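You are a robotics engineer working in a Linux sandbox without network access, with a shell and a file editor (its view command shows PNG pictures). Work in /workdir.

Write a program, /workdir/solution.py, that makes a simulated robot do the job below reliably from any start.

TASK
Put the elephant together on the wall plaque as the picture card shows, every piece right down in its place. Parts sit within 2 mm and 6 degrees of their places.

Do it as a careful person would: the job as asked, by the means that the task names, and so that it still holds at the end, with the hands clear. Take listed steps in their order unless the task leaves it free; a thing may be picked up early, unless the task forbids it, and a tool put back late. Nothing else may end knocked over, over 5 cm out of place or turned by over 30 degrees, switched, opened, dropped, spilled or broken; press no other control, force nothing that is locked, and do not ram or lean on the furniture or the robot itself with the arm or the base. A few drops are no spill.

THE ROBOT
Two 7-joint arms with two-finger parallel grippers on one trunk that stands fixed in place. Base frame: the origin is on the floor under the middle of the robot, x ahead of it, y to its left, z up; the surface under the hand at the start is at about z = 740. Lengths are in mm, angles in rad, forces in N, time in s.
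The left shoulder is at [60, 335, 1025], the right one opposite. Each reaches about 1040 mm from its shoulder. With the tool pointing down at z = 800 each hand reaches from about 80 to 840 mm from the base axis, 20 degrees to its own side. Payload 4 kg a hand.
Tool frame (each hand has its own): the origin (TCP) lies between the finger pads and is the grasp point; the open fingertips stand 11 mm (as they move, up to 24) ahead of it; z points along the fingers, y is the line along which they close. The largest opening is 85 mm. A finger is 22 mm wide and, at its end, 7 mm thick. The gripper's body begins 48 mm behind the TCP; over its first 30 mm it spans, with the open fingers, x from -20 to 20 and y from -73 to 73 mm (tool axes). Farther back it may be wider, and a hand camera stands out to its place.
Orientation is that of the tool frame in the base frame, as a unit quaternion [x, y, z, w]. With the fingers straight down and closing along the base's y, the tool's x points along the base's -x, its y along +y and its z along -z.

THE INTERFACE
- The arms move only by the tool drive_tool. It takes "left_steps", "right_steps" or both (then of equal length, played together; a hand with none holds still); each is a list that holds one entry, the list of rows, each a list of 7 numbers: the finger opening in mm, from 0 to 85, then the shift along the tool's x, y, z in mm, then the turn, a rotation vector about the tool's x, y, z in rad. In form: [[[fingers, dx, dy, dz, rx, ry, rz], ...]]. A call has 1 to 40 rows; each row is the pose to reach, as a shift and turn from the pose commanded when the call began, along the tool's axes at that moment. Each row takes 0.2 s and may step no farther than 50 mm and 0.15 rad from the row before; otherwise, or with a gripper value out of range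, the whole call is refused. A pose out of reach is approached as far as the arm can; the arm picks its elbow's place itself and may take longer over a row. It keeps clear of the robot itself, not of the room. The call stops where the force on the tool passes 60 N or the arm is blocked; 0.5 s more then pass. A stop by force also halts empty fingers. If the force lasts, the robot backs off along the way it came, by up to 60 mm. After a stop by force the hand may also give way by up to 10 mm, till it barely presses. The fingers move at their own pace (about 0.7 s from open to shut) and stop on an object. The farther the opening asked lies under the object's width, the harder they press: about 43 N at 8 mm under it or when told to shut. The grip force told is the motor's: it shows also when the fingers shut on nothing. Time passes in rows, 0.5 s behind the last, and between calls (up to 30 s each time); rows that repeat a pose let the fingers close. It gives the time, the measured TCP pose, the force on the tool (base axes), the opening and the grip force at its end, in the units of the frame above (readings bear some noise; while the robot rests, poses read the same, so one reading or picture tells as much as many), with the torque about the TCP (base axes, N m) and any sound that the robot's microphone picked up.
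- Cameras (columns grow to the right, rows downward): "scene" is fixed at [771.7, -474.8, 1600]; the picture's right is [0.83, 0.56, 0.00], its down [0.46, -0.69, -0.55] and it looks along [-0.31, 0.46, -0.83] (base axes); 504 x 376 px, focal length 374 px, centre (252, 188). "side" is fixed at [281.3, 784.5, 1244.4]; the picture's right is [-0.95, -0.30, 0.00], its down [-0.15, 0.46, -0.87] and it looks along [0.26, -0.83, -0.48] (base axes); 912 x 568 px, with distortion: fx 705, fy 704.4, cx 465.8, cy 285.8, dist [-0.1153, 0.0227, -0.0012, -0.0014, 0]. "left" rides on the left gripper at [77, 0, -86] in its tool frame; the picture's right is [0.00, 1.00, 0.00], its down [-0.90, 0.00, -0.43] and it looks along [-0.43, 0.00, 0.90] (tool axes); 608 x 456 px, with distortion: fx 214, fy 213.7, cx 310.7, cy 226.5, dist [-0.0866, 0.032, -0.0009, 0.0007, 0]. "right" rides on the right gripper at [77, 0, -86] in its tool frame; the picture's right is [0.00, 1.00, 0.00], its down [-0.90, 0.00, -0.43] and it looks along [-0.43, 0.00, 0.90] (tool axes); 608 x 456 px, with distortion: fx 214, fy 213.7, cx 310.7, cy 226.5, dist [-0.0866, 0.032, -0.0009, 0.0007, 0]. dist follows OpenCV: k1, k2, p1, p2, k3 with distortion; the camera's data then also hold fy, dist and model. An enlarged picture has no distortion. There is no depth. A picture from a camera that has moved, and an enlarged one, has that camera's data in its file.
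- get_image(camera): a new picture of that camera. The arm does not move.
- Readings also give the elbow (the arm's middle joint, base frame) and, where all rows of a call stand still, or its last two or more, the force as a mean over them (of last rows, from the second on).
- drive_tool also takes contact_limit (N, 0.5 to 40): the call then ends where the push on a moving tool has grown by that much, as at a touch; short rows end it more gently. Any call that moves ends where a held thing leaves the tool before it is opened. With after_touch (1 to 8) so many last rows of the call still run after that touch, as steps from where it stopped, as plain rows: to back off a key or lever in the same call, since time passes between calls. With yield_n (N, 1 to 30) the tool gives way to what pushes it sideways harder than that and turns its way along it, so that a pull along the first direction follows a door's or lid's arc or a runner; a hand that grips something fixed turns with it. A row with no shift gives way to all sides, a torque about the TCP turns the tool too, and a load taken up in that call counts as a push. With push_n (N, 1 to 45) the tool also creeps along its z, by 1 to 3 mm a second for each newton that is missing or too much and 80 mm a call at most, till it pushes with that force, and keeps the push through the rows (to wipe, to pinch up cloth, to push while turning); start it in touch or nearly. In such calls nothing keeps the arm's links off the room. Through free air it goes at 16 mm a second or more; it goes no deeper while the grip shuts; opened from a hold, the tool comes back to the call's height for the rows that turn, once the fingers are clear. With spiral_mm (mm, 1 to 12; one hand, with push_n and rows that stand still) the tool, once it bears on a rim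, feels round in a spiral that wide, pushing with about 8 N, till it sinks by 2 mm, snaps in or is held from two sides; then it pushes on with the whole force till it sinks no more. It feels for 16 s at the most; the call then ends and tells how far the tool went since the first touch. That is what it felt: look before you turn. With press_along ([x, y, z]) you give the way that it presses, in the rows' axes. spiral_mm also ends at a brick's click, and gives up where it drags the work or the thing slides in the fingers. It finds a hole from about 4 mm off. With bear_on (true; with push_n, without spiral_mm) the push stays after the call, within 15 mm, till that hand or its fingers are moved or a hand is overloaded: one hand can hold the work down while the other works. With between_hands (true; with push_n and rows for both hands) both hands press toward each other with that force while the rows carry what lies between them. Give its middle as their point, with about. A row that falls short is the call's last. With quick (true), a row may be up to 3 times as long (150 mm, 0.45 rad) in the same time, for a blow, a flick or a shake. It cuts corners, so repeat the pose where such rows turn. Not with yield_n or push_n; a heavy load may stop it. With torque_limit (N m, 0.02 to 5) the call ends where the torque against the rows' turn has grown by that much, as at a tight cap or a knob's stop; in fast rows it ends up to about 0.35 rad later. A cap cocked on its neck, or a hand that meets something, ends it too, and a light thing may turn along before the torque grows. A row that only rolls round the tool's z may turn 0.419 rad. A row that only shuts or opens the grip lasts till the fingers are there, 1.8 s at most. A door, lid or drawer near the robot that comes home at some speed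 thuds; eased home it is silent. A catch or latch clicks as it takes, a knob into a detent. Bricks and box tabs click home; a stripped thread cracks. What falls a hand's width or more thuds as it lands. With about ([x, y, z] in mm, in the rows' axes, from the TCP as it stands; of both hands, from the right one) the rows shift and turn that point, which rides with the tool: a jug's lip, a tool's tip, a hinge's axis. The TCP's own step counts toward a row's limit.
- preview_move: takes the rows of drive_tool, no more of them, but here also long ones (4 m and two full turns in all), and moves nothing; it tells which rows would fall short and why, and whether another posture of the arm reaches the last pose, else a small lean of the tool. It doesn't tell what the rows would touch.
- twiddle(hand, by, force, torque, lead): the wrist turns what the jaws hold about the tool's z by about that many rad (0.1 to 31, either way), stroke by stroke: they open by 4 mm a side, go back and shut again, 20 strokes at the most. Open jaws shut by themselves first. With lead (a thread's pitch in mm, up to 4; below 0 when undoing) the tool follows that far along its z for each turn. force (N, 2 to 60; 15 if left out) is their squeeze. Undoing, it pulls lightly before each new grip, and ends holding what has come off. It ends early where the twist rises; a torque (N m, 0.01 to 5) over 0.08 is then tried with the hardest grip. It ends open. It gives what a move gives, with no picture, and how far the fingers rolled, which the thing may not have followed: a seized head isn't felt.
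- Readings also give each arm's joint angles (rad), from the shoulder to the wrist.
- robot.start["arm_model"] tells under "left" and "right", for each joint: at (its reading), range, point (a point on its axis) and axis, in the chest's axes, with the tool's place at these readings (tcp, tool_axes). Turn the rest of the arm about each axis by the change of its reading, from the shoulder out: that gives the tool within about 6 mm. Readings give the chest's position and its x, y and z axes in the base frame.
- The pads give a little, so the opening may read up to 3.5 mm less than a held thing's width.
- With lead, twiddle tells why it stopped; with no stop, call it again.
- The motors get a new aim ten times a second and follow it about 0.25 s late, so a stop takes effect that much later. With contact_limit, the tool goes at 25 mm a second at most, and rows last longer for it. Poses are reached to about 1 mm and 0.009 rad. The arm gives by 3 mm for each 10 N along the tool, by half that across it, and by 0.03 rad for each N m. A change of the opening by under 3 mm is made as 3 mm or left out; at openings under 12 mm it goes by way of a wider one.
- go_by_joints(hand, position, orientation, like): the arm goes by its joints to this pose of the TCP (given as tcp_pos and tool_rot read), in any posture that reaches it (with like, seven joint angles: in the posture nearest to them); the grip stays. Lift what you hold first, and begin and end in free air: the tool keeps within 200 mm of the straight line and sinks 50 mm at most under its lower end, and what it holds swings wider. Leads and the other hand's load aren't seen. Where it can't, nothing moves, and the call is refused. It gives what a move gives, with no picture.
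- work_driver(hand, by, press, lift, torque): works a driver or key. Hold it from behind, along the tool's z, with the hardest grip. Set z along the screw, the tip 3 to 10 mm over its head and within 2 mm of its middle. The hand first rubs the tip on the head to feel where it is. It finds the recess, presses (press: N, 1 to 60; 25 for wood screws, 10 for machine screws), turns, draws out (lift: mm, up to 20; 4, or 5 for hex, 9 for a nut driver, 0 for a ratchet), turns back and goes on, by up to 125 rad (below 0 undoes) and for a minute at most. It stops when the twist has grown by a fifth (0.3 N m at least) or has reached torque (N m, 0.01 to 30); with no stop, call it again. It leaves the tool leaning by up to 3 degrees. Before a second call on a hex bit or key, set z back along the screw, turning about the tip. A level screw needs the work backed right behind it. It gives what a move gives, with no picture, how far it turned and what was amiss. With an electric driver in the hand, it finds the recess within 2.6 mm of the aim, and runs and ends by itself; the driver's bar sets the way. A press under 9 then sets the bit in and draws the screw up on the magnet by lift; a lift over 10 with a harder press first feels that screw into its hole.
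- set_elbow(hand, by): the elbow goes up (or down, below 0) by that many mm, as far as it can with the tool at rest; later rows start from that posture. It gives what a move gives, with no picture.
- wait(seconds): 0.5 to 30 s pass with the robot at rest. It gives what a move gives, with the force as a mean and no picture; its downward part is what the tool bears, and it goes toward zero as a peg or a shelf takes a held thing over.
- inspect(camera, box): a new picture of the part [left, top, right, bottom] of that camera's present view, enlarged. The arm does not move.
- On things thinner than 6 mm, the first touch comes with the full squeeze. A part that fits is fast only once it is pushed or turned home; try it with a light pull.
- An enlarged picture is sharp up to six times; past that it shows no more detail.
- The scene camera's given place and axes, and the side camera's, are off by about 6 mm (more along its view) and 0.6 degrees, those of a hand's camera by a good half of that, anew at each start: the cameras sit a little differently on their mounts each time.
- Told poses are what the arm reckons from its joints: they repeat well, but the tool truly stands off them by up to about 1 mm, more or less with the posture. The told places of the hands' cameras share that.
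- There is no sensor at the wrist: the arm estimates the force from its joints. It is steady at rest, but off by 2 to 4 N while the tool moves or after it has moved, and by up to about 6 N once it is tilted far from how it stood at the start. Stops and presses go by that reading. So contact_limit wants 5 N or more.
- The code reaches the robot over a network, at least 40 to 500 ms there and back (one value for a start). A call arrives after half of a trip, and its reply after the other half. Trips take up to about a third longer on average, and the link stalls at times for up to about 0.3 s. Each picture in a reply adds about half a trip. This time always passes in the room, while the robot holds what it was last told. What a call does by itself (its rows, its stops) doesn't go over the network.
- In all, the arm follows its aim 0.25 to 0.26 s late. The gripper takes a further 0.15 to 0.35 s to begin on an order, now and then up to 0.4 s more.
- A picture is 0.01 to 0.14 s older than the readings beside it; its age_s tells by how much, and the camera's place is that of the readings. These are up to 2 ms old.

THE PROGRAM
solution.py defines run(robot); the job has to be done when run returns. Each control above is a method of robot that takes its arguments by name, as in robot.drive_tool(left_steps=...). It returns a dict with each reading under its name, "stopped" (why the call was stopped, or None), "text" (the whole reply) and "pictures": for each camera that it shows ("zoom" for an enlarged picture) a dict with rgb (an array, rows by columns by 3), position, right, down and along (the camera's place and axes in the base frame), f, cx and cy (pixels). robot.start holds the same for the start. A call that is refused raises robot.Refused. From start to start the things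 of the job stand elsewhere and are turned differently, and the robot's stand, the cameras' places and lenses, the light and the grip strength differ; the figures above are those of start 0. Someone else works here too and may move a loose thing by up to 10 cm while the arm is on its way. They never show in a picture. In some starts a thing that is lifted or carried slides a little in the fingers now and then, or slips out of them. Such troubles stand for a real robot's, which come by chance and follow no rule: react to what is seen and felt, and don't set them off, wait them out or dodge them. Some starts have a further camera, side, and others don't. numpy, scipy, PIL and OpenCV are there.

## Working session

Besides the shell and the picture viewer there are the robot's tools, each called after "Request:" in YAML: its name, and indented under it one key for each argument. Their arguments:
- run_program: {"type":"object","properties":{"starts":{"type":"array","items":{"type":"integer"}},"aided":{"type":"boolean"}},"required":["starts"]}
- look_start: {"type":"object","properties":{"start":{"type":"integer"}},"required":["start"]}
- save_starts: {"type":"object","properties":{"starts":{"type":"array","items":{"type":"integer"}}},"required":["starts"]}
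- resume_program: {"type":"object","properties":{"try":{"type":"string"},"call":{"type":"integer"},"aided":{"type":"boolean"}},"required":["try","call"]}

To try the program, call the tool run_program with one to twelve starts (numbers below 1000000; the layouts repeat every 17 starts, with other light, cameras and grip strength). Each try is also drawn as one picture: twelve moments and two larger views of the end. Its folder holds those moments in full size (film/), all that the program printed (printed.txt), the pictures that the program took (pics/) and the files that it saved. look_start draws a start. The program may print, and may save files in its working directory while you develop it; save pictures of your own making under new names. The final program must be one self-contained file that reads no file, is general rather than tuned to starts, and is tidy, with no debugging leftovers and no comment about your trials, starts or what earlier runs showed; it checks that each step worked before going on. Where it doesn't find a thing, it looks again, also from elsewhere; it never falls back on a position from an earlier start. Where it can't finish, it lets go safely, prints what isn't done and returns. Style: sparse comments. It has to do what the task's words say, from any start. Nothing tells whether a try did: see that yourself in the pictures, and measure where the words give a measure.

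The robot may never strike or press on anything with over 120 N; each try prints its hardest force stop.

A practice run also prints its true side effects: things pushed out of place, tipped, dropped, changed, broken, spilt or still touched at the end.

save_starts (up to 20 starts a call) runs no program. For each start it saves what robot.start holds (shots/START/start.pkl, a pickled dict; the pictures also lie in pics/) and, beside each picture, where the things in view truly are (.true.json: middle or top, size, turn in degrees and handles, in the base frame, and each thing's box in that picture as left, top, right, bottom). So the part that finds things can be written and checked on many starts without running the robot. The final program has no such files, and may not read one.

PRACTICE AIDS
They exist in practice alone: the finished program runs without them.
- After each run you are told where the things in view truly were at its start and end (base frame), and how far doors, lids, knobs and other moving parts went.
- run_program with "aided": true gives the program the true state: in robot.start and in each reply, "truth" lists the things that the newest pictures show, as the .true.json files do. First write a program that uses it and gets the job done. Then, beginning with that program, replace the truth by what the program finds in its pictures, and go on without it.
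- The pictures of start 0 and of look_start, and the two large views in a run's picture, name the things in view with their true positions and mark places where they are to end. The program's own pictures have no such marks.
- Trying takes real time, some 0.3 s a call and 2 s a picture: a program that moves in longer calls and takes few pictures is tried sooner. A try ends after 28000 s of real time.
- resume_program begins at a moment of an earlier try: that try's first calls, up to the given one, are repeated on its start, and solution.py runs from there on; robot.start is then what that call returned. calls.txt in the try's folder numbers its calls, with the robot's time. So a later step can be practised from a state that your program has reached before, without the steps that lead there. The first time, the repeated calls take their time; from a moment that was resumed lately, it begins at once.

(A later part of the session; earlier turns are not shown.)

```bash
        """Look for pieces, first round the place where they were last, then all over."""
        for piece in wanted:
            piece.pose, piece.seated = None, False
        places = [(-240, 50), (240, 50), (0, 40), (350, -60), (350, 140), (150, 150), (150, -130),
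                  (-150, -130), (-150, 150), (-350, 140), (-350, -60)]
        looks = [(apply(self.board, (x, y, BOARD_Z)), 190 if k < 3 else 150)
                 for k, (x, y) in enumerate(places)]
        if near is not None:
            near = np.r_[near[:2], self.board[2, 3]]
            looks.sort(key=lambda look: np.linalg.norm(look[0] - near))
            looks.insert(0, (near, 140))
        for point, radius in looks:
            missing = [piece for piece in wanted if piece.pose is None]
            if not missing:
                return
            view = self.look_at(self.nearest_arm(point), point, radius, (radius + 120) * UP)
            self.spot_pieces(view, missing)

    # -------- choosing a way

    def picks(self, piece, T, relief):
        """Grasps that an arm can take on the piece at T, best first."""
        options = []
        for grasp in piece.grasps:
            tool = T @ grasp.tool
            if tool[2, 2] > -0.55 or abs(tool[2, 1]) > 0.45:
                continue
            arms = [arm for arm in self.arms if arm.reaches(lifted(tool, 45))]
            if not arms or relief.clearance(tool, gripper_points(grasp.width - 1)) < 0.8:
                continue
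            for play, extra in ((22, 0), (14, 0.3), (8, 1)):
                opening = min(grasp.width + play, 85)
                if min(relief.clearance(tool, gripper_points(o))
                       for o in (opening, (opening + grasp.width) / 2)) > 0.8:
                    cost = grasp.cost + extra + 3 * abs(tool[2, 1])
                    options += [Pick(cost + np.linalg.norm(arm.wrist(tool)) / 400
                                     + abs(arm.winding(tool) - 2.6) / 10, arm, grasp, opening)
                                for arm in arms]
                    break
        return sorted(options, key=lambda pick: pick.cost)

    @staticmethod
    def can_let_go(arm, tool, width, relief):
        return arm.reaches(lifted(tool, 40)) and all(
            relief.clearance(tool, gripper_points(opening)) > 0.2 for opening in (width, width + 6))

    def goal(self, piece):
        if piece.base is None:
            return self.plaque.pose @ piece.home
        return piece.base.pose @ np.linalg.inv(piece.base.home) @ piece.home

    def to_seat(self, piece, arm, grip, width, now, relief):
        """The tool pose that puts the piece in its place, if the hand can take it."""
        goal = self.goal(piece)
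        goals = [goal]
        if piece.round:
            yaw = twist(np.linalg.inv(goal) @ levelled(now @ grip))[5]
            goals = [goal @ pose(turn=(yaw + turn) * UP) for turn in YAWS]
        for goal in goals:
            tool = goal @ np.linalg.inv(grip)
            if tool[2, 2] > -0.9:
                break
            if self.can_let_go(arm, tool, width, relief):
                return tool
        return None

    def free_spots(self, piece, relief):
        """Bare places on the board, those first that both arms reach best."""
        radius = min(np.abs(piece.outline).max(), 32)
        patch = np.vstack([at_height(circle((0, 0), r, 24), 1) for r in np.arange(3, radius + 16, 5)])
        spots = apply(self.board, grid(np.arange(BOARD_X[0] + 35, BOARD_X[1] - 34, 20),
                                       np.arange(BOARD_Y[0] + 35, BOARD_Y[1] - 34, 20), [BOARD_Z]))
        spots = [spot for spot in spots if relief.clearance(pose(spot), patch) > 0]
        spots.sort(key=lambda spot: max(np.linalg.norm(spot - arm.shoulder) for arm in self.arms))
        return spots[:24:2]

    def to_board(self, piece, arm, grip, width, now, relief, spots, upright):
        """A tool pose that sets the piece down where it is easier to take: upright or as it lay."""
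        if upright:
            attitude = turned(levelled(now @ grip), 0)
        else:
            attitude = piece.pose
        if (attitude @ np.linalg.inv(grip))[2, 2] > -0.7:
            return None
        footprint = np.vstack([piece.points, at_height(piece.outline + 8 * piece.normals, 0)[::3]])
        for spot, yaw in itertools.product(spots, YAWS):
            T = turned(attitude, yaw)
            T[:3, 3] += spot - np.r_[piece.centre(T)[:2], apply(T, piece.points)[:, 2].min()]
            tool = T @ np.linalg.inv(grip)
            if not self.can_let_go(arm, tool, width, relief):
                continue
            if not upright:
                if T[:3, 2] @ unit((arm.shoulder - spot) * (1, 1, 0)) > 0.9:
                    return tool
            elif relief.clearance(lifted(T, 1), footprint) > 0 and any(
                    self.to_seat(piece, pick.arm, np.linalg.inv(pick.grasp.tool), pick.grasp.width,
                                 T @ pick.grasp.tool, relief) is not None
                    for pick in self.picks(piece, T, relief)):
                return tool
        return None

    def routes(self, piece, relief):
        """Where to take a held piece, in order of merit, as functions of how it is held."""
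        spots = self.free_spots(piece, relief)
        yield lambda *hold: self.to_seat(piece, *hold, relief)
        yield lambda *hold: self.to_board(piece, *hold, relief, spots, True)
        if tilt(piece.pose) > 0.8:
            yield lambda *hold: self.to_board(piece, *hold, relief, spots, False)

    def plan(self, piece, refused):
        relief = self.relief(piece)
        picks = [pick for pick in self.picks(piece, piece.pose, relief)
                 if (pick.arm, id(pick.grasp)) not in refused]
        for route, pick in itertools.product(self.routes(piece, relief), picks):
            tool = piece.pose @ pick.grasp.tool
            target = route(pick.arm, np.linalg.inv(pick.grasp.tool), pick.grasp.width, tool)
            if target is not None:
                return pick, target
        raise Setback("there is no way to take it")

    # -------- handling a piece

    def size_up(self, piece, arm, like):
        """A close view from above, or from the end if the piece lies on its side."""
        radius = np.abs(piece.outline).max() + 18
        axis = piece.pose[:3, 2] * (1, 1, 0) if tilt(piece.pose) > 0.8 else 0
        view = self.look_at(arm, piece.centre(), radius, 175 * UP + 110 * axis, like)
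        T, share = self.resting_pose(piece, piece.pose, [view])
        if share > GOOD_FIT and not piece.round:
            piece.pose = T
            return view
        last, piece.pose = piece.pose, None
        self.spot_pieces(view, [piece])
        if piece.pose is None:
            piece.pose = last
            raise Setback("it is not where it was")
        return view

    def fetch(self, piece):
        """Pick the piece up; gives the arm that holds it."""
        refused, top, owner = set(), None, None
        for _ in range(12):
            pick, target = self.plan(piece, refused)
            arm, tool = pick.arm, piece.pose @ pick.grasp.tool
            if arm is not owner:
                top, owner = self.size_up(piece, arm, tool), arm
                continue
            if not arm.can_follow([lifted(tool, 45), tool, lifted(tool, 45), lifted(target, 40), target]):
                refused.add((arm, id(pick.grasp)))
                continue
            self.travel(arm, tool, pick.opening)
            side = arm.look(apply(piece.pose, piece.points))
            T, share = self.resting_pose(piece, piece.pose, [top, side])
            if share < GOOD_FIT:
                raise Setback("it is not where it was")
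            piece.pose = T
            again = [p for p in self.picks(piece, T, self.relief(piece))
                     if p.grasp is pick.grasp and p.arm is arm]
            if again:
                self.take(piece, again[0])
                return arm
            refused.add((arm, id(pick.grasp)))
        raise Setback("there is no way to take it")

    def take(self, piece, pick):
        arm, grasp = pick.arm, pick.grasp
        tool = piece.pose @ grasp.tool
        approach = unit(UP - tool[2, 1] * tool[:3, 1])
        arm.opening = pick.opening
        arm.move(pose(22 * approach) @ tool)
        left = arm.lower(tool)
        if left > 4:
            raise Setback("something is in the fingers' way")
        if arm.reply["stopped"]:
            arm.move(lifted(arm.tool, 1.0))
        arm.set_fingers(grasp.width - 9, 5)
        if abs(arm.reading("opening") - grasp.width) > 5.5:
            raise Setback("the fingers did not close on it")
        arm.held, arm.width = piece, grasp.width
        arm.grip = np.linalg.inv(arm.tool) @ piece.pose
        self.rise(arm)
        self.see_grip(arm, True)

    def see_grip(self, arm, fresh=False):
        """Measure how the held piece sits in the fingers."""
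        piece, start = arm.held, arm.tool @ arm.grip
        view = arm.look(apply(start, piece.points))
        sights = [self.sight(view, piece, piece.centre(start)[2])]
        pads = arm.tool @ pose((fingertip(arm.width) - 4) * UP)
        close = (3, 3, 0.5, 0.015, 0.015, 0.1) if fresh else (1, 0.5, 0.2, 0.003, 0.005, 0.01)
        T, share = fit(piece, start, sights, close, 4.0, pads)
        slid, slid_share = fit(piece, start, sights, (5, 2, 5, 0.02, 0.2, 0.05), 7.0, pads)
        if slid_share > share + 0.08:
            T, share = slid, slid_share
        if share < GOOD_FIT - 0.1:
            raise Setback("it does not sit in the fingers as it should")
        arm.grip = np.linalg.inv(arm.tool) @ T
        return T

    def see_plaque(self, arm):
        """Fit the plaque round the place of the held piece, which hides some of it."""
        piece, lay = arm.held, arm.held.pose
        piece.pose = arm.tool @ arm.grip
        try:
            if not self.track_plaque(arm.look(apply(self.plaque.pose, PLAQUE_CORNERS), 0)):
                self.find_plaque(arm)
                return False
            return True
        finally:
            piece.pose = lay

    def let_go(self, arm):
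        piece, arm.held = arm.held, None
        piece.pose = arm.tool @ arm.grip
        arm.set_fingers(arm.width + 6)
        self.rise(arm)

    def insert(self, arm):
        """Lower the held piece into its place; False if the hand cannot do that with this grip."""
        piece, relief = arm.held, self.relief(arm.held)

        def seat():
            return self.to_seat(piece, arm, arm.grip, arm.width, arm.tool, self.relief(piece))

        for _ in range(3):
            if seat() is None:
                return False
            self.travel(arm, seat())
            if self.see_plaque(arm):
                break
        for attempt in range(4):
            for height in (10, 4):
                if seat() is None:
                    return False
                if height == 10 and attempt == 0:
                    self.see_grip(arm)
                    continue
                arm.move(lifted(seat(), piece.entry + height), step=20.0)
                self.see_grip(arm)
            target = seat()
            if target is None:
                return False
            arm.move(lifted(target, piece.entry + 2.5))
            arm.lower(lifted(target, -3))
            if arm.tool[2, 3] - target[2, 3] > 1.0:
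                arm.press(12, **({"spiral_mm": 3} if attempt else {}))
            if arm.tool[2, 3] - target[2, 3] < 2.0:
                return True
            arm.move(lifted(arm.tool, 8))
        return False

    def check_seat(self, arm, piece, views=()):
        """Look at a placed piece from above and note whether it is down in its place."""
        goal = self.goal(piece)
        point = piece.centre(goal)
        top = self.look_at(arm, point, 85, 165 * UP)
        self.track_plaque(top)
        goal = self.goal(piece)
        if piece.round:
            goal = levelled(piece.pose)
            goal[:3, 3] = self.goal(piece)[:3, 3]
        T, share = self.resting_pose(piece, goal, [top, *views], goal[2, 3] + piece.entry + 1.5)
        x, y, z, _, _, yaw = twist(np.linalg.inv(goal) @ T)
        if share < GOOD_FIT - 0.1:
            raise Setback("it is not seen in its place")
        piece.seated = math.hypot(x, y) < 1.9 and z < 1.8 and tilt(T) < 0.05 and abs(yaw) < 0.08
        piece.pose = levelled(T, goal[2, 3]) if piece.seated else T

    def handle(self, piece):
        """Move the piece once: into its place, or else to where it can be taken better."""
        arm = self.fetch(piece)
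        if self.insert(arm):
            self.let_go(arm)
            self.check_seat(arm, piece, [arm.look(apply(piece.pose, piece.points))])
            return
        for route in list(self.routes(piece, self.relief(piece)))[1:]:
            target = route(arm, arm.grip, arm.width, arm.tool)
            if target is not None:
                self.set_down(arm, target)
                piece.pose = target @ arm.grip
                return
        raise Setback("there is no place to set it down")

    def set_down(self, arm, target):
        self.travel(arm, target)
        arm.move(lifted(target, 14))
        arm.lower(lifted(target, -6))
        self.let_go(arm)

    def recover(self, piece):
        """Free the working hand, setting down whatever it holds; gives where the piece may be."""
        arm = self.active
        near = None if piece.pose is None else piece.centre()
        if arm is None:
            return near
        if arm.held:
            near, arm.held = arm.tool[:3, 3], None
            if arm.reading("opening") > arm.opening + 1.5:
                arm.lower(lifted(arm.tool, -90))
        if arm.opening < 85:
            arm.set_fingers(arm.reading("opening") + 8)
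        self.rise(arm)
        return near

    def place(self, piece):
        near = None
        for _ in range(7):
            try:
                if piece.pose is None or near is not None:
                    self.search([piece], near)
                    near = None
                if piece.pose is None:
                    print(f"{piece.name}: cannot be found")
                    return
                self.handle(piece)
                if piece.seated:
                    return
            except Setback as setback:
                print(f"{piece.name}: {setback}; looking again")
                near = self.recover(piece)

    def assemble(self):
        self.park(self.arms[1])
        self.active = self.arms[0]
        self.find_plaque(self.arms[0])
        self.board = self.plaque.pose
        for arm in self.arms:
            self.calibrate(arm)
        self.search(self.pieces)
        for _ in range(2):
            for piece in self.pieces:
                if not piece.seated and (piece.base is None or piece.base.seated):
                    self.place(piece)


def run(robot):
    job = Job(robot)
    try:
        job.assemble()
    except (Setback, robot.Refused) as trouble:
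        print(f"Stopped early: {trouble}")
    if job.active:
        job.park(job.active)
    left = [piece.name for piece in job.pieces if not piece.seated]
    print("Not in place: " + ", ".join(left) if left else "The elephant is together.")
EOF
cat > src/z_dev.py <<'EOF'
# ======== development tail
import pickle, sys, time, traceback, os
np.set_printoptions(suppress=True, precision=2, linewidth=200)
DEV = dict(n=0, calls=0, pics=0, truth={}, job=None)
def _fmt(T):
    return f"{np.round(T[:3,3],1)} yaw {math.degrees(math.atan2(T[1,0],T[0,0])):.1f} tilt {math.degrees(tilt(T)):.1f}"
_fit = fit
def fit(thing, start, sights, spread, reach=4.0, frame=None, floor=-np.inf):
    T, share = _fit(thing, start, sights, spread, reach, frame, floor)
    DEV['n'] += 1
    who = sys._getframe(1).f_code.co_name
    d = twist(np.linalg.inv(start) @ T)
    print(f"   fit{DEV['n']} {who} {thing.name} pics {[v.number for v,_ in sights]} share {share:.2f} -> {_fmt(T)} d {d[:3]} {np.degrees(d[3:])}")
    ims = []
    for view, masks in sights:
        im = view.rgb.clip(0,255).astype(np.uint8).copy()
        for m, col in zip(masks, ((255,0,255),(0,255,255))):
            cv2.drawContours(im, cv2.findContours(m, cv2.RETR_LIST, cv2.CHAIN_APPROX_NONE)[0], -1, col, 1)
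        at, normals, found, scale = match_edges(thing, T, view, masks, 1.0, floor)
        px = view.project(apply(T, at)); e = ((px-found)*normals).sum(1)
        for q, x in zip(px, e):
            col = (255,0,0) if np.isnan(x) else (0,255,0) if abs(x) < 3*math.hypot(.3,.12*scale) else (0,0,255)
            cv2.circle(im, (int(q[0]*8), int(q[1]*8)), 10, col, -1, cv2.LINE_AA, 3)
        cv2.putText(im, f"{DEV['n']} {who} {thing.name} {share:.2f}", (4,16), 0, .55, (255,255,255), 2)
        ims.append(cv2.resize(im, (608,456)))
    cv2.imwrite(f"fit{DEV['n']:03d}.jpg", np.hstack(ims)[...,::-1], [1, 80])
    return T, share
_look = Arm.look
def look(self, region=None, margin=12.0):
    v = _look(self, region, margin); DEV['pics'] += 1; v.number = DEV['pics']
    job = DEV['job']
    state = dict(rgb=cv2.imencode('.png', DEV['shot']['rgb'])[1], focal=v.focal, centre=v.centre, camera=v.camera, tool=v.tool, opening=v.opening, hand=self.hand,
                 pieces={p.name: (p.pose, p.seated) for p in job.pieces}, plaque=job.plaque.pose, board=job.board, grip=self.grip, held=self.held and self.held.name, width=self.width, call=DEV['calls'])
    pickle.dump(state, open(f'view{v.number:03d}.pkl', 'wb'))
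    print(f"   pic{v.number} {self.hand} f {v.focal:.0f} eye {v.eye.round()} call {DEV['calls']}")
    return v
Arm.look = look
_drive = Arm.drive
def drive(self, poses, **options):
    try:
        return _drive(self, poses, **options)
    finally:
        m = self.tool[:3,3]-poses[-1][:3,3]; r = self.reply
        who = sys._getframe(1).f_code.co_name + '<' + sys._getframe(2).f_code.co_name
        extra = [l for l in r['text'].split('\n') if not l.startswith(('left_','right_','t:','chest','left joints','right joints'))]
        print(f"  c{DEV['calls']} t{r['t']} {self.hand} {who} n{len(poses)} {options or ''} at {self.tool[:3,3].round(1)} miss {m.round(1)} {np.degrees(twist(np.linalg.inv(poses[-1])@self.tool)[3:]).round(1)} w{self.winding(self.tool):.1f} j7 {self.reading('joint angles')[6]:.1f} o{self.opening:.0f}/{self.reading('opening')} F{self.reading('ft_force')}", *[e[:260] for e in extra])
Arm.drive = drive
def _wrap(name, show):
    f = getattr(Job, name)
    def g(self, *a, **k):
        t = time.process_time(); r = f(self, *a, **k); print(f" {name}", show(self, r, *a), f"cpu {time.process_time()-t:.1f}"); return r
    setattr(Job, name, g)
_wrap('plan', lambda s, r, p, *a: f"{p.name} {r[0].arm.hand} cost {r[0].cost:.1f} gcost {r[0].grasp.cost} w {r[0].grasp.width:.1f} open {r[0].opening:.0f} pitch {180-math.degrees(tilt(r[0].grasp.tool)):.0f} target {r[1][:3,3].round()}")
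_wrap('calibrate', lambda s, r, arm: f"{arm.hand} mount {CAMERA_AXES@arm.mount[:3,3]} {np.degrees(twist(arm.mount)[3:])} offset {arm.offset} plaque {_fmt(s.plaque.pose)}")
_wrap('check_seat', lambda s, r, arm, p, *a: f"{p.name} seated {p.seated} rel {twist(np.linalg.inv(s.plaque.pose@p.home)@p.pose)[:3]} {np.degrees(twist(np.linalg.inv(s.plaque.pose@p.home)@p.pose)[3:])}")
_wrap('spot_pieces', lambda s, r, v, w: '; '.join(f"{p.name}: {'-' if p.pose is None else _fmt(p.pose)}" for p in w))
_cand = candidates
def candidates(piece, view, unknown, level):
    r = _cand(piece, view, unknown, level); print('   cand', piece.name, [(round(s,2), T[:2,3].round().tolist()) for s, T in r]); return r
_init = Job.__init__
def init(self, robot):
    _init(self, robot); DEV['job'] = self
Job.__init__ = init
class Proxy:
    def __init__(self, robot): self.r = robot
    def __getattr__(self, name):
        f = getattr(self.r, name)
        if name in ('start', 'Refused'): return f
        def g(**k):
            DEV['calls'] += 1; r = f(**k)
            if name == 'inspect': DEV['shot'] = r['pictures']['zoom']
            if name == 'preview_move': print('   preview', r['text'][:200].replace('\n', ' '))
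            return r
        return g
_run = run
def run(robot):
    try:
        _run(Proxy(robot))
    except Exception:
        traceback.print_exc(file=sys.stdout)
    print('calls', DEV['calls'], 'pics', DEV['pics'], 'cpu', time.process_time())
EOF
./mk.sh dev; cat > t3.py <<'EOF'
import pickle,time,os,sys
os.makedirs('/tmp/t3',exist_ok=True)
out,MOUNT,PL=pickle.load(open('cal3.pkl','rb'))
exec(open('solution.py').read())
os.chdir('/tmp/t3')
class R: start=pickle.load(open('/workdir/shots/1/start.pkl','rb'))
job=Job(R)
def mkview(i):
    o=out[i]; p=o[2]['pictures']['zoom']; h=o[1]; l=o[3]
    v=View(cv2.GaussianBlur(p['rgb'].astype(np.float32),(0,0),.7),p['f'],(p['cx']-.5,p['cy']-.5),np.linalg.inv(o[2]['Tb']),pose(l[h+'_tcp_pos'],Rotation.from_quat(l[h+'_tool_rot']).as_matrix()),l[h+'_opening']); v.number=i; return v
t=time.time(); print(job.spot_plaque(mkview(0)),time.time()-t); job.board=job.plaque.pose
for i in (2,5,8,36,22): job.track_plaque(mkview(i))
for i in (14,15,16,17,26,27,28,29,30,39,47,53,64,71,76,80):
    for p in job.pieces: p.pose=None
    job.spot_pieces(mkview(i),job.pieces)
EOF
python3 t3.py 2>&1 | grep -v "cand.*\[\]$" | cut -c1-330
```

```text
   fit1 spot_plaque plaque pics [0] share 0.04 -> [584.8  42.5 760.2] yaw 90.7 tilt 5.2 d [2.67 5.15 0.16] [ 5.05 -1.22  0.75]
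   fit2 spot_plaque plaque pics [0] share 0.99 -> [590.2  39.2 761.2] yaw -89.9 tilt 0.2 d [0.59 0.21 1.23] [-0.19  0.    0.04]
True 0.08974671363830566
   fit3 track_plaque plaque pics [2] share 0.99 -> [590.3  39.2 761.4] yaw -89.9 tilt 0.1 d [0.02 0.09 0.17] [ 0.01 -0.11 -0.  ]
   fit4 track_plaque plaque pics [5] share 0.99 -> [590.1  39.3 761.2] yaw -90.0 tilt 0.0 d [-0.14 -0.2  -0.03] [ 0.05  0.01 -0.01]
   fit5 track_plaque plaque pics [8] share 1.00 -> [590.1  39.4 761.4] yaw -89.9 tilt 0.0 d [-0.02  0.04  0.18] [-0.01 -0.02  0.01]
   fit6 track_plaque plaque pics [36] share 0.99 -> [590.4  39.1 761.4] yaw -90.0 tilt 0.0 d [0.26 0.27 0.22] [-0.01 -0.   -0.01]
   fit7 track_plaque plaque pics [22] share 0.99 -> [590.3  39.5 760.5] yaw -89.9 tilt 0.1 d [-0.45 -0.13 -0.7 ] [ 0.15 -0.02  0.02]
   cand tail [(0.56, [519.0, 282.0])]
   cand trunk [(0.7, [494.0, 346.0])]
   cand head [(0.62, [501.0, 290.0])]
   cand body [(0.97, [490.0, 319.0])]
   cand hind leg [(0.43, [520.0, 282.0])]
   fit8 resting_pose body pics [14] share 1.00 -> [489.9 319.1 749.8] yaw 108.0 tilt 1.0 d [0.11 0.27 0.56] [0.98 0.15 0.04]
   fit9 resting_pose body pics [14] share 1.00 -> [490.1 319.2 749.7] yaw 108.1 tilt 0.0 d [-0.02 -0.04 -0.09] [ 0.   -0.    0.06]
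   fit10 resting_pose trunk pics [14] share 0.45 -> [494.5 341.  756. ] yaw -161.2 tilt 17.7 d [1.46 4.4  6.81] [17.55 -2.41 -4.92]
   fit11 resting_pose head pics [14] share 0.25 -> [508.1 291.  742.6] yaw 172.9 tilt 29.2 d [-6.32 -3.21 -6.66] [-7.42 28.28 11.9 ]
   fit12 resting_pose tail pics [14] share 0.19 -> [518.9 283.3 749.2] yaw -23.4 tilt 1.0 d [-0.86  1.29 -0.05] [-0.61 -0.81  0.6 ]
   fit13 resting_pose tail pics [14] share 0.25 -> [518.8 283.3 748.8] yaw -19.5 tilt 0.0 d [ 0.04 -0.15 -0.37] [-0.   -0.    3.95]
   fit14 resting_pose hind leg pics [14] share 0.19 -> [506.3 287.4 749.8] yaw 60.0 tilt 8.9 d [-5.2  13.38  0.57] [-6.27 -6.37 11.66]
 spot_pieces tail: -; trunk: -; head: -; body: [490.1 319.2 749.7] yaw 108.1 tilt 0.0; front leg: -; hind leg: -; ear: -; saddle cloth: -; mirror boss: - cpu 0.9
   cand tail [(0.51, [620.0, 345.0])]
   cand trunk [(0.45, [606.0, 329.0])]
   cand front leg [(0.81, [610.0, 334.0])]
   cand hind leg [(0.68, [610.0, 338.0])]
   fit15 resting_pose front leg pics [15] share 1.00 -> [609.9 334.3 750. ] yaw -10.0 tilt 0.4 d [0.14 0.7  0.8 ] [-0.11  0.36  2.  ]
   fit16 resting_pose front leg pics [15] share 1.00 -> [610.  334.3 750. ] yaw -10.0 tilt 0.0 d [ 0.04  0.01 -0.03] [-0.    0.    0.01]
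   fit17 resting_pose tail pics [15] share 0.42 -> [620.5 342.5 751.3] yaw 144.8 tilt 4.8 d [-2.05  1.62  2.1 ] [-1.5   4.55  0.83]
   fit18 resting_pose tail pics [15] share 0.41 -> [619.2 342.9 752. ] yaw 144.8 tilt 0.0 d [0.62 0.2  0.67] [ 0.    0.   -0.03]
 spot_pieces tail: -; trunk: -; head: -; body: -; front leg: [610.  334.3 750. ] yaw -10.0 tilt 0.0; hind leg: -; ear: -; saddle cloth: -; mirror boss: - cpu 0.5
   cand tail [(0.78, [671.0, 257.0])]
   cand trunk [(0.41, [665.0, 265.0])]
   fit19 resting_pose tail pics [16] share 0.99 -> [670.5 259.2 750.3] yaw -1.8 tilt 2.0 d [-0.57  1.71  1.1 ] [ 0.17 -2.02 -1.77]
   fit20 resting_pose tail pics [16] share 0.93 -> [670.1 259.2 749.6] yaw -1.6 tilt 0.0 d [-0.06 -0.01 -0.75] [ 0.   -0.    0.14]
 spot_pieces tail: [670.5 259.2 750.3] yaw -1.8 tilt 2.0; trunk: -; head: -; body: -; front leg: -; hind leg: -; ear: -; saddle cloth: -; mirror boss: - cpu 0.5
   cand tail [(0.61, [742.0, 312.0])]
   cand trunk [(0.52, [749.0, 307.0])]
   cand hind leg [(0.48, [735.0, 292.0])]
   cand ear [(0.83, [745.0, 298.0])]
   fit21 resting_pose ear pics [17] share 1.00 -> [744.9 297.3 749.6] yaw -170.9 tilt 0.3 d [-0.    0.64  0.41] [-0.12  0.28  3.12]
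   fit22 resting_pose ear pics [17] share 1.00 -> [744.9 297.2 749.7] yaw -170.9 tilt 0.0 d [0.02 0.01 0.01] [-0.  0. -0.]
   fit23 resting_pose tail pics [17] share 0.59 -> [743.5 304.7 734.7] yaw 148.3 tilt 33.0 d [ -5.07   5.   -14.51] [21.31 25.23 -0.66]
 spot_pieces tail: -; trunk: -; head: -; body: -; front leg: -; hind leg: -; ear: [744.9 297.2 749.7] yaw -170.9 tilt 0.0; saddle cloth: -; mirror boss: - cpu 0.6
   cand tail [(0.57, [502.0, -142.0])]
   cand trunk [(0.63, [519.0, -153.0])]
   cand head [(0.89, [524.0, -143.0])]
   cand front leg [(0.51, [515.0, -131.0])]
   cand hind leg [(0.56, [523.0, -131.0])]
   fit24 resting_pose head pics [26] share 0.89 -> [ 523.  -143.2  748.9] yaw 11.0 tilt 0.4 d [-0.66 -0.52 -0.28] [ 0.15  0.37 -0.99]
   fit25 resting_pose head pics [26] share 0.89 -> [ 523.1 -143.2  748.9] yaw 11.0 tilt 0.0 d [ 0.03 -0.02 -0.05] [ 0.    0.   -0.06]
   fit26 resting_pose tail pics [26] share 0.27 -> [ 504.5 -145.7  749.2] yaw 176.4 tilt 4.8 d [-2.52  4.08 -0.04] [-3.93 -2.83 -9.67]
   fit27 resting_pose tail pics [26] share 0.31 -> [ 505.3 -146.9  748.9] yaw 176.0 tilt 0.0 d [-0.38  0.59 -0.26] [-0.   -0.   -0.35]
   fit28 resting_pose front leg pics [26] share 0.10 -> [ 513.9 -129.   749.5] yaw -157.8 tilt 1.5 d [ 0.19 -2.28  0.22] [ 1.36 -0.74 -7.77]
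   fit29 resting_pose front leg pics [26] share 0.09 -> [ 513.9 -128.8  749.5] yaw -157.1 tilt 0.0 d [ 0.   -0.04  0.  ] [0.  0.  0.7]
 spot_pieces tail: -; trunk: -; head: [ 523.1 -143.2  748.9] yaw 11.0 tilt 0.0; body: -; front leg: -; hind leg: -; ear: -; saddle cloth: -; mirror boss: - cpu 0.7
   cand tail [(0.58, [494.0, -273.0])]
   cand trunk [(0.92, [492.0, -286.0])]
   cand head [(0.45, [491.0, -292.0])]
   cand hind leg [(0.44, [472.0, -305.0])]
   fit30 resting_pose trunk pics [27] share 0.96 -> [ 490.6 -286.2  748.7] yaw -80.4 tilt 1.7 d [-0.49 -1.01 -0.53] [-1.73  0.18 -2.39]
   fit31 resting_pose trunk pics [27] share 0.96 -> [ 491.  -286.2  748.5] yaw -80.3 tilt 0.0 d [ 0.04  0.09 -0.17] [-0.    0.    0.12]
   fit32 resting_pose hind leg pics [27] share 0.24 -> [ 476.9 -291.8  727.6] yaw -48.5 tilt 60.7 d [ -7.55  11.69 -21.63] [56.68 21.91 -5.79]
 spot_pieces tail: -; trunk: [ 491.  -286.2  748.5] yaw -80.3 tilt 0.0; head: -; body: -; front leg: -; hind leg: -; ear: -; saddle cloth: -; mirror boss: - cpu 0.7
   cand tail [(0.56, [675.0, -171.0])]
   cand trunk [(0.51, [654.0, -159.0])]
   cand head [(0.4, [662.0, -162.0])]
   cand front leg [(0.72, [654.0, -164.0])]
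   cand hind leg [(0.85, [658.0, -164.0])]
   fit33 resting_pose hind leg pics [28] share 1.00 -> [ 657.5 -165.4  748.8] yaw -148.4 tilt 0.1 d [ 0.61  0.63 -0.39] [ 0.09 -0.09  1.62]
   fit34 resting_pose hind leg pics [28] share 1.00 -> [ 657.5 -165.3  748.9] yaw -148.4 tilt 0.0 d [-0.01 -0.01  0.01] [ 0. -0. -0.]
   fit35 resting_pose tail pics [28] share 0.47 -> [ 666.4 -166.6  753. ] yaw 52.8 tilt 26.5 d [0.11 9.5  3.8 ] [26.36  2.79 -8.12]
 spot_pieces tail: -; trunk: -; head: -; body: -; front leg: -; hind leg: [ 657.5 -165.3  748.9] yaw -148.4 tilt 0.0; ear: -; saddle cloth: -; mirror boss: - cpu 0.6
   cand saddle cloth [(0.72, [622.0, -284.0])]
   fit36 resting_pose saddle cloth pics [29] share 1.00 -> [ 622.  -283.4  748.7] yaw -34.3 tilt 0.7 d [-0.04  0.1  -0.53] [-0.13  0.68  1.67]
   fit37 resting_pose saddle cloth pics [29] share 1.00 -> [ 622.1 -283.5  748.6] yaw -34.3 tilt 0.0 d [ 0.03  0.   -0.06] [-0.    0.    0.02]
 spot_pieces tail: -; trunk: -; head: -; body: -; front leg: -; hind leg: -; ear: -; saddle cloth: [ 622.1 -283.5  748.6] yaw -34.3 tilt 0.0; mirror boss: - cpu 0.7
   cand mirror boss [(0.82, [728.0, -195.0])]
   fit38 resting_pose mirror boss pics [30] share 1.00 -> [ 727.9 -195.4  748.9] yaw -0.2 tilt 0.7 d [-0.37 -0.32 -0.36] [ 0.03  0.69 -0.24]
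   fit39 resting_pose mirror boss pics [30] share 1.00 -> [ 728.1 -195.4  748.8] yaw -0.2 tilt 0.0 d [ 0.1  -0.01 -0.06] [-0.    0.    0.01]
 spot_pieces tail: -; trunk: -; head: -; body: -; front leg: -; hind leg: -; ear: -; saddle cloth: -; mirror boss: [ 728.1 -195.4  748.8] yaw -0.2 tilt 0.0 cpu 0.1
   cand tail [(0.63, [476.0, 359.0])]
   cand trunk [(0.75, [496.0, 338.0])]
   cand head [(0.63, [479.0, 342.0])]
   cand body [(0.87, [491.0, 317.0])]
   cand front leg [(0.48, [476.0, 362.0])]
   cand hind leg [(0.54, [471.0, 353.0])]
   fit40 resting_pose body pics [39] share 1.00 -> [490.  319.2 749.8] yaw 108.1 tilt 0.1 d [2.71 0.64 0.59] [0.06 0.02 0.15]
   fit41 resting_pose body pics [39] share 1.00 -> [490.  319.2 749.8] yaw 108.2 tilt 0.0 d [ 0.01  0.   -0.01] [0. 0. 0.]
   fit42 resting_pose trunk pics [39] share 0.72 -> [500.2 334.4 748.4] yaw -159.3 tilt 11.5 d [-2.54  5.05 -0.79] [ 7.1   9.09 -3.85]
   fit43 resting_pose head pics [39] share 0.32 -> [482.1 341.7 753.9] yaw 66.5 tilt 18.2 d [ 2.11 -1.69  4.7 ] [-18.63   0.74  43.23]
   fit44 resting_pose tail pics [39] share 0.67 -> [477.4 358.7 749.7] yaw 119.3 tilt 16.7 d [-0.74 -1.07  0.5 ] [16.67  0.66 -6.88]
 spot_pieces tail: [477.4 358.7 749.7] yaw 119.3 tilt 16.7; trunk: [500.2 334.4 748.4] yaw -159.3 tilt 11.5; head: -; body: [490.  319.2 749.8] yaw 108.2 tilt 0.0; front leg: -; hind leg: -; ear: -; saddle cloth: -; mirror boss: - cpu 0.8
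   cand tail [(0.74, [670.0, 260.0])]
   fit45 resting_pose tail pics [47] share 0.85 -> [670.  259.2 749.8] yaw -1.6 tilt 0.3 d [ 0.41 -1.18  0.59] [ 0.24  0.17 -1.6 ]
   fit46 resting_pose tail pics [47] share 0.84 -> [670.1 259.  750. ] yaw -1.6 tilt 0.0 d [ 0.07 -0.16  0.21] [ 0.    0.   -0.02]
 spot_pieces tail: [670.1 259.  750. ] yaw -1.6 tilt 0.0; trunk: -; head: -; body: -; front leg: -; hind leg: -; ear: -; saddle cloth: -; mirror boss: - cpu 0.5
   cand tail [(0.67, [742.0, 306.0])]
   cand trunk [(0.54, [750.0, 306.0])]
   cand front leg [(0.56, [749.0, 304.0])]
   cand hind leg [(0.61, [744.0, 304.0])]
   cand ear [(0.76, [747.0, 300.0])]
   fit47 resting_pose ear pics [53] share 0.94 -> [745.2 297.5 749.6] yaw -170.9 tilt 0.5 d [1.33 2.11 0.4 ] [-0.18  0.49  9.1 ]
   fit48 resting_pose ear pics [53] share 0.94 -> [745.  297.3 749.9] yaw -170.9 tilt 0.0 d [0.24 0.12 0.25] [-0.    0.   -0.01]
 spot_pieces tail: -; trunk: -; head: -; body: -; front leg: -; hind leg: -; ear: [745.  297.3 749.9] yaw -170.9 tilt 0.0; saddle cloth: -; mirror boss: - cpu 0.6
   cand tail [(0.65, [533.0, -158.0])]
   cand trunk [(0.63, [514.0, -146.0])]
   cand head [(0.84, [522.0, -143.0])]
   cand front leg [(0.56, [533.0, -150.0])]
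   cand hind leg [(0.56, [531.0, -150.0])]
   fit49 resting_pose head pics [64] share 0.89 -> [ 523.3 -143.2  748.9] yaw 11.0 tilt 0.4 d [ 0.81 -0.65 -0.38] [-0.24 -0.26 -0.97]
   fit50 resting_pose head pics [64] share 0.89 -> [ 523.1 -143.1  749. ] yaw 11.1 tilt 0.0 d [-0.1   0.12  0.12] [-0.   -0.    0.04]
   fit51 resting_pose tail pics [64] share 0.31 -> [ 533.7 -157.5  749.9] yaw -46.3 tilt 9.4 d [0.06 0.41 0.71] [ 6.83 -6.49 -3.89]
 spot_pieces tail: -; trunk: -; head: [ 523.1 -143.1  749. ] yaw 11.1 tilt 0.0; body: -; front leg: -; hind leg: -; ear: -; saddle cloth: -; mirror boss: - cpu 0.7
   cand tail [(0.72, [511.0, -278.0])]
   cand trunk [(0.91, [490.0, -286.0])]
   cand head [(0.56, [491.0, -292.0])]
   cand front leg [(0.5, [481.0, -305.0])]
   cand hind leg [(0.53, [487.0, -286.0])]
   fit52 resting_pose trunk pics [71] share 1.00 -> [ 491.3 -286.3  748.9] yaw -80.4 tilt 0.3 d [ 0.2   1.34 -0.34] [-0.01 -0.28 -2.37]
   fit53 resting_pose trunk pics [71] share 1.00 -> [ 491.3 -286.3  748.9] yaw -80.3 tilt 0.0 d [ 0.02  0.   -0.01] [-0.   -0.    0.07]
   fit54 resting_pose tail pics [71] share 0.72 -> [ 494.5 -273.   762.1] yaw 63.5 tilt 5.8 d [-0.08 17.85 12.9 ] [ 5.64 -1.55 -8.4 ]
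   fit55 resting_pose tail pics [71] share 0.66 -> [ 493.8 -271.8  765.5] yaw 66.1 tilt 0.0 d [0.92 1.97 3.42] [ 0.   -0.    2.56]
   fit56 resting_pose front leg pics [71] share 0.30 -> [ 491.7 -318.1  737.9] yaw 31.0 tilt 13.4 d [ -0.96 -16.51 -11.29] [ -1.89 -13.33 -11.05]
 spot_pieces tail: [ 494.5 -273.   762.1] yaw 63.5 tilt 5.8; trunk: [ 491.3 -286.3  748.9] yaw -80.3 tilt 0.0; head: -; body: -; front leg: -; hind leg: -; ear: -; saddle cloth: -; mirror boss: - cpu 0.8
   cand saddle cloth [(0.61, [623.0, -284.0])]
   fit57 resting_pose saddle cloth pics [76] share 0.66 -> [ 622.4 -280.1  746. ] yaw -35.2 tilt 2.6 d [-3.15  2.85 -3.18] [ 2.48 -0.65  6.77]
   fit58 resting_pose saddle cloth pics [76] share 0.89 -> [ 622.2 -283.3  749. ] yaw -34.3 tilt 0.0 d [ 1.76 -2.57  2.93] [0.   0.   0.97]
 spot_pieces tail: -; trunk: -; head: -; body: -; front leg: -; hind leg: -; ear: -; saddle cloth: [ 622.2 -283.3  749. ] yaw -34.3 tilt 0.0; mirror boss: - cpu 0.6
   cand mirror boss [(0.8, [728.0, -195.0])]
   fit59 resting_pose mirror boss pics [80] share 1.00 -> [ 728.7 -195.2  748.4] yaw 1.8 tilt 1.1 d [ 0.65 -0.51 -0.83] [-0.58 -0.89  1.79]
   fit60 resting_pose mirror boss pics [80] share 1.00 -> [ 728.6 -195.2  748.3] yaw 1.9 tilt 0.0 d [ 0.09 -0.08 -0.1 ] [ 0.   -0.    0.07]
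 spot_pieces tail: -; trunk: -; head: -; body: -; front leg: -; hind leg: -; ear: -; saddle cloth: -; mirror boss: [ 728.6 -195.2  748.3] yaw 1.9 tilt 0.0 cpu 0.2
```

```bash
cd /workdir && cat > ov.py <<'EOF'
import sys,cv2,numpy as np
# ov.py dir n1 n2 ... -> v/ov.png
d=sys.argv[1]; tiles=[]
for n in sys.argv[2:]:
    im=cv2.imread(f'{d}/fit{int(n):03d}.jpg')
    tiles+=[im[:,k:k+608] for k in range(0,im.shape[1],608)]
c=3 if len(tiles)>4 else 2
while len(tiles)%c: tiles.append(tiles[0]*0)
cv2.imwrite('/workdir/v/ov.png',np.vstack([np.hstack(tiles[i:i+c]) for i in range(0,len(tiles),c)]))
EOF
python3 ov.py /tmp/t3 25 46 20 57 58 2
```

```text
(no output)
```

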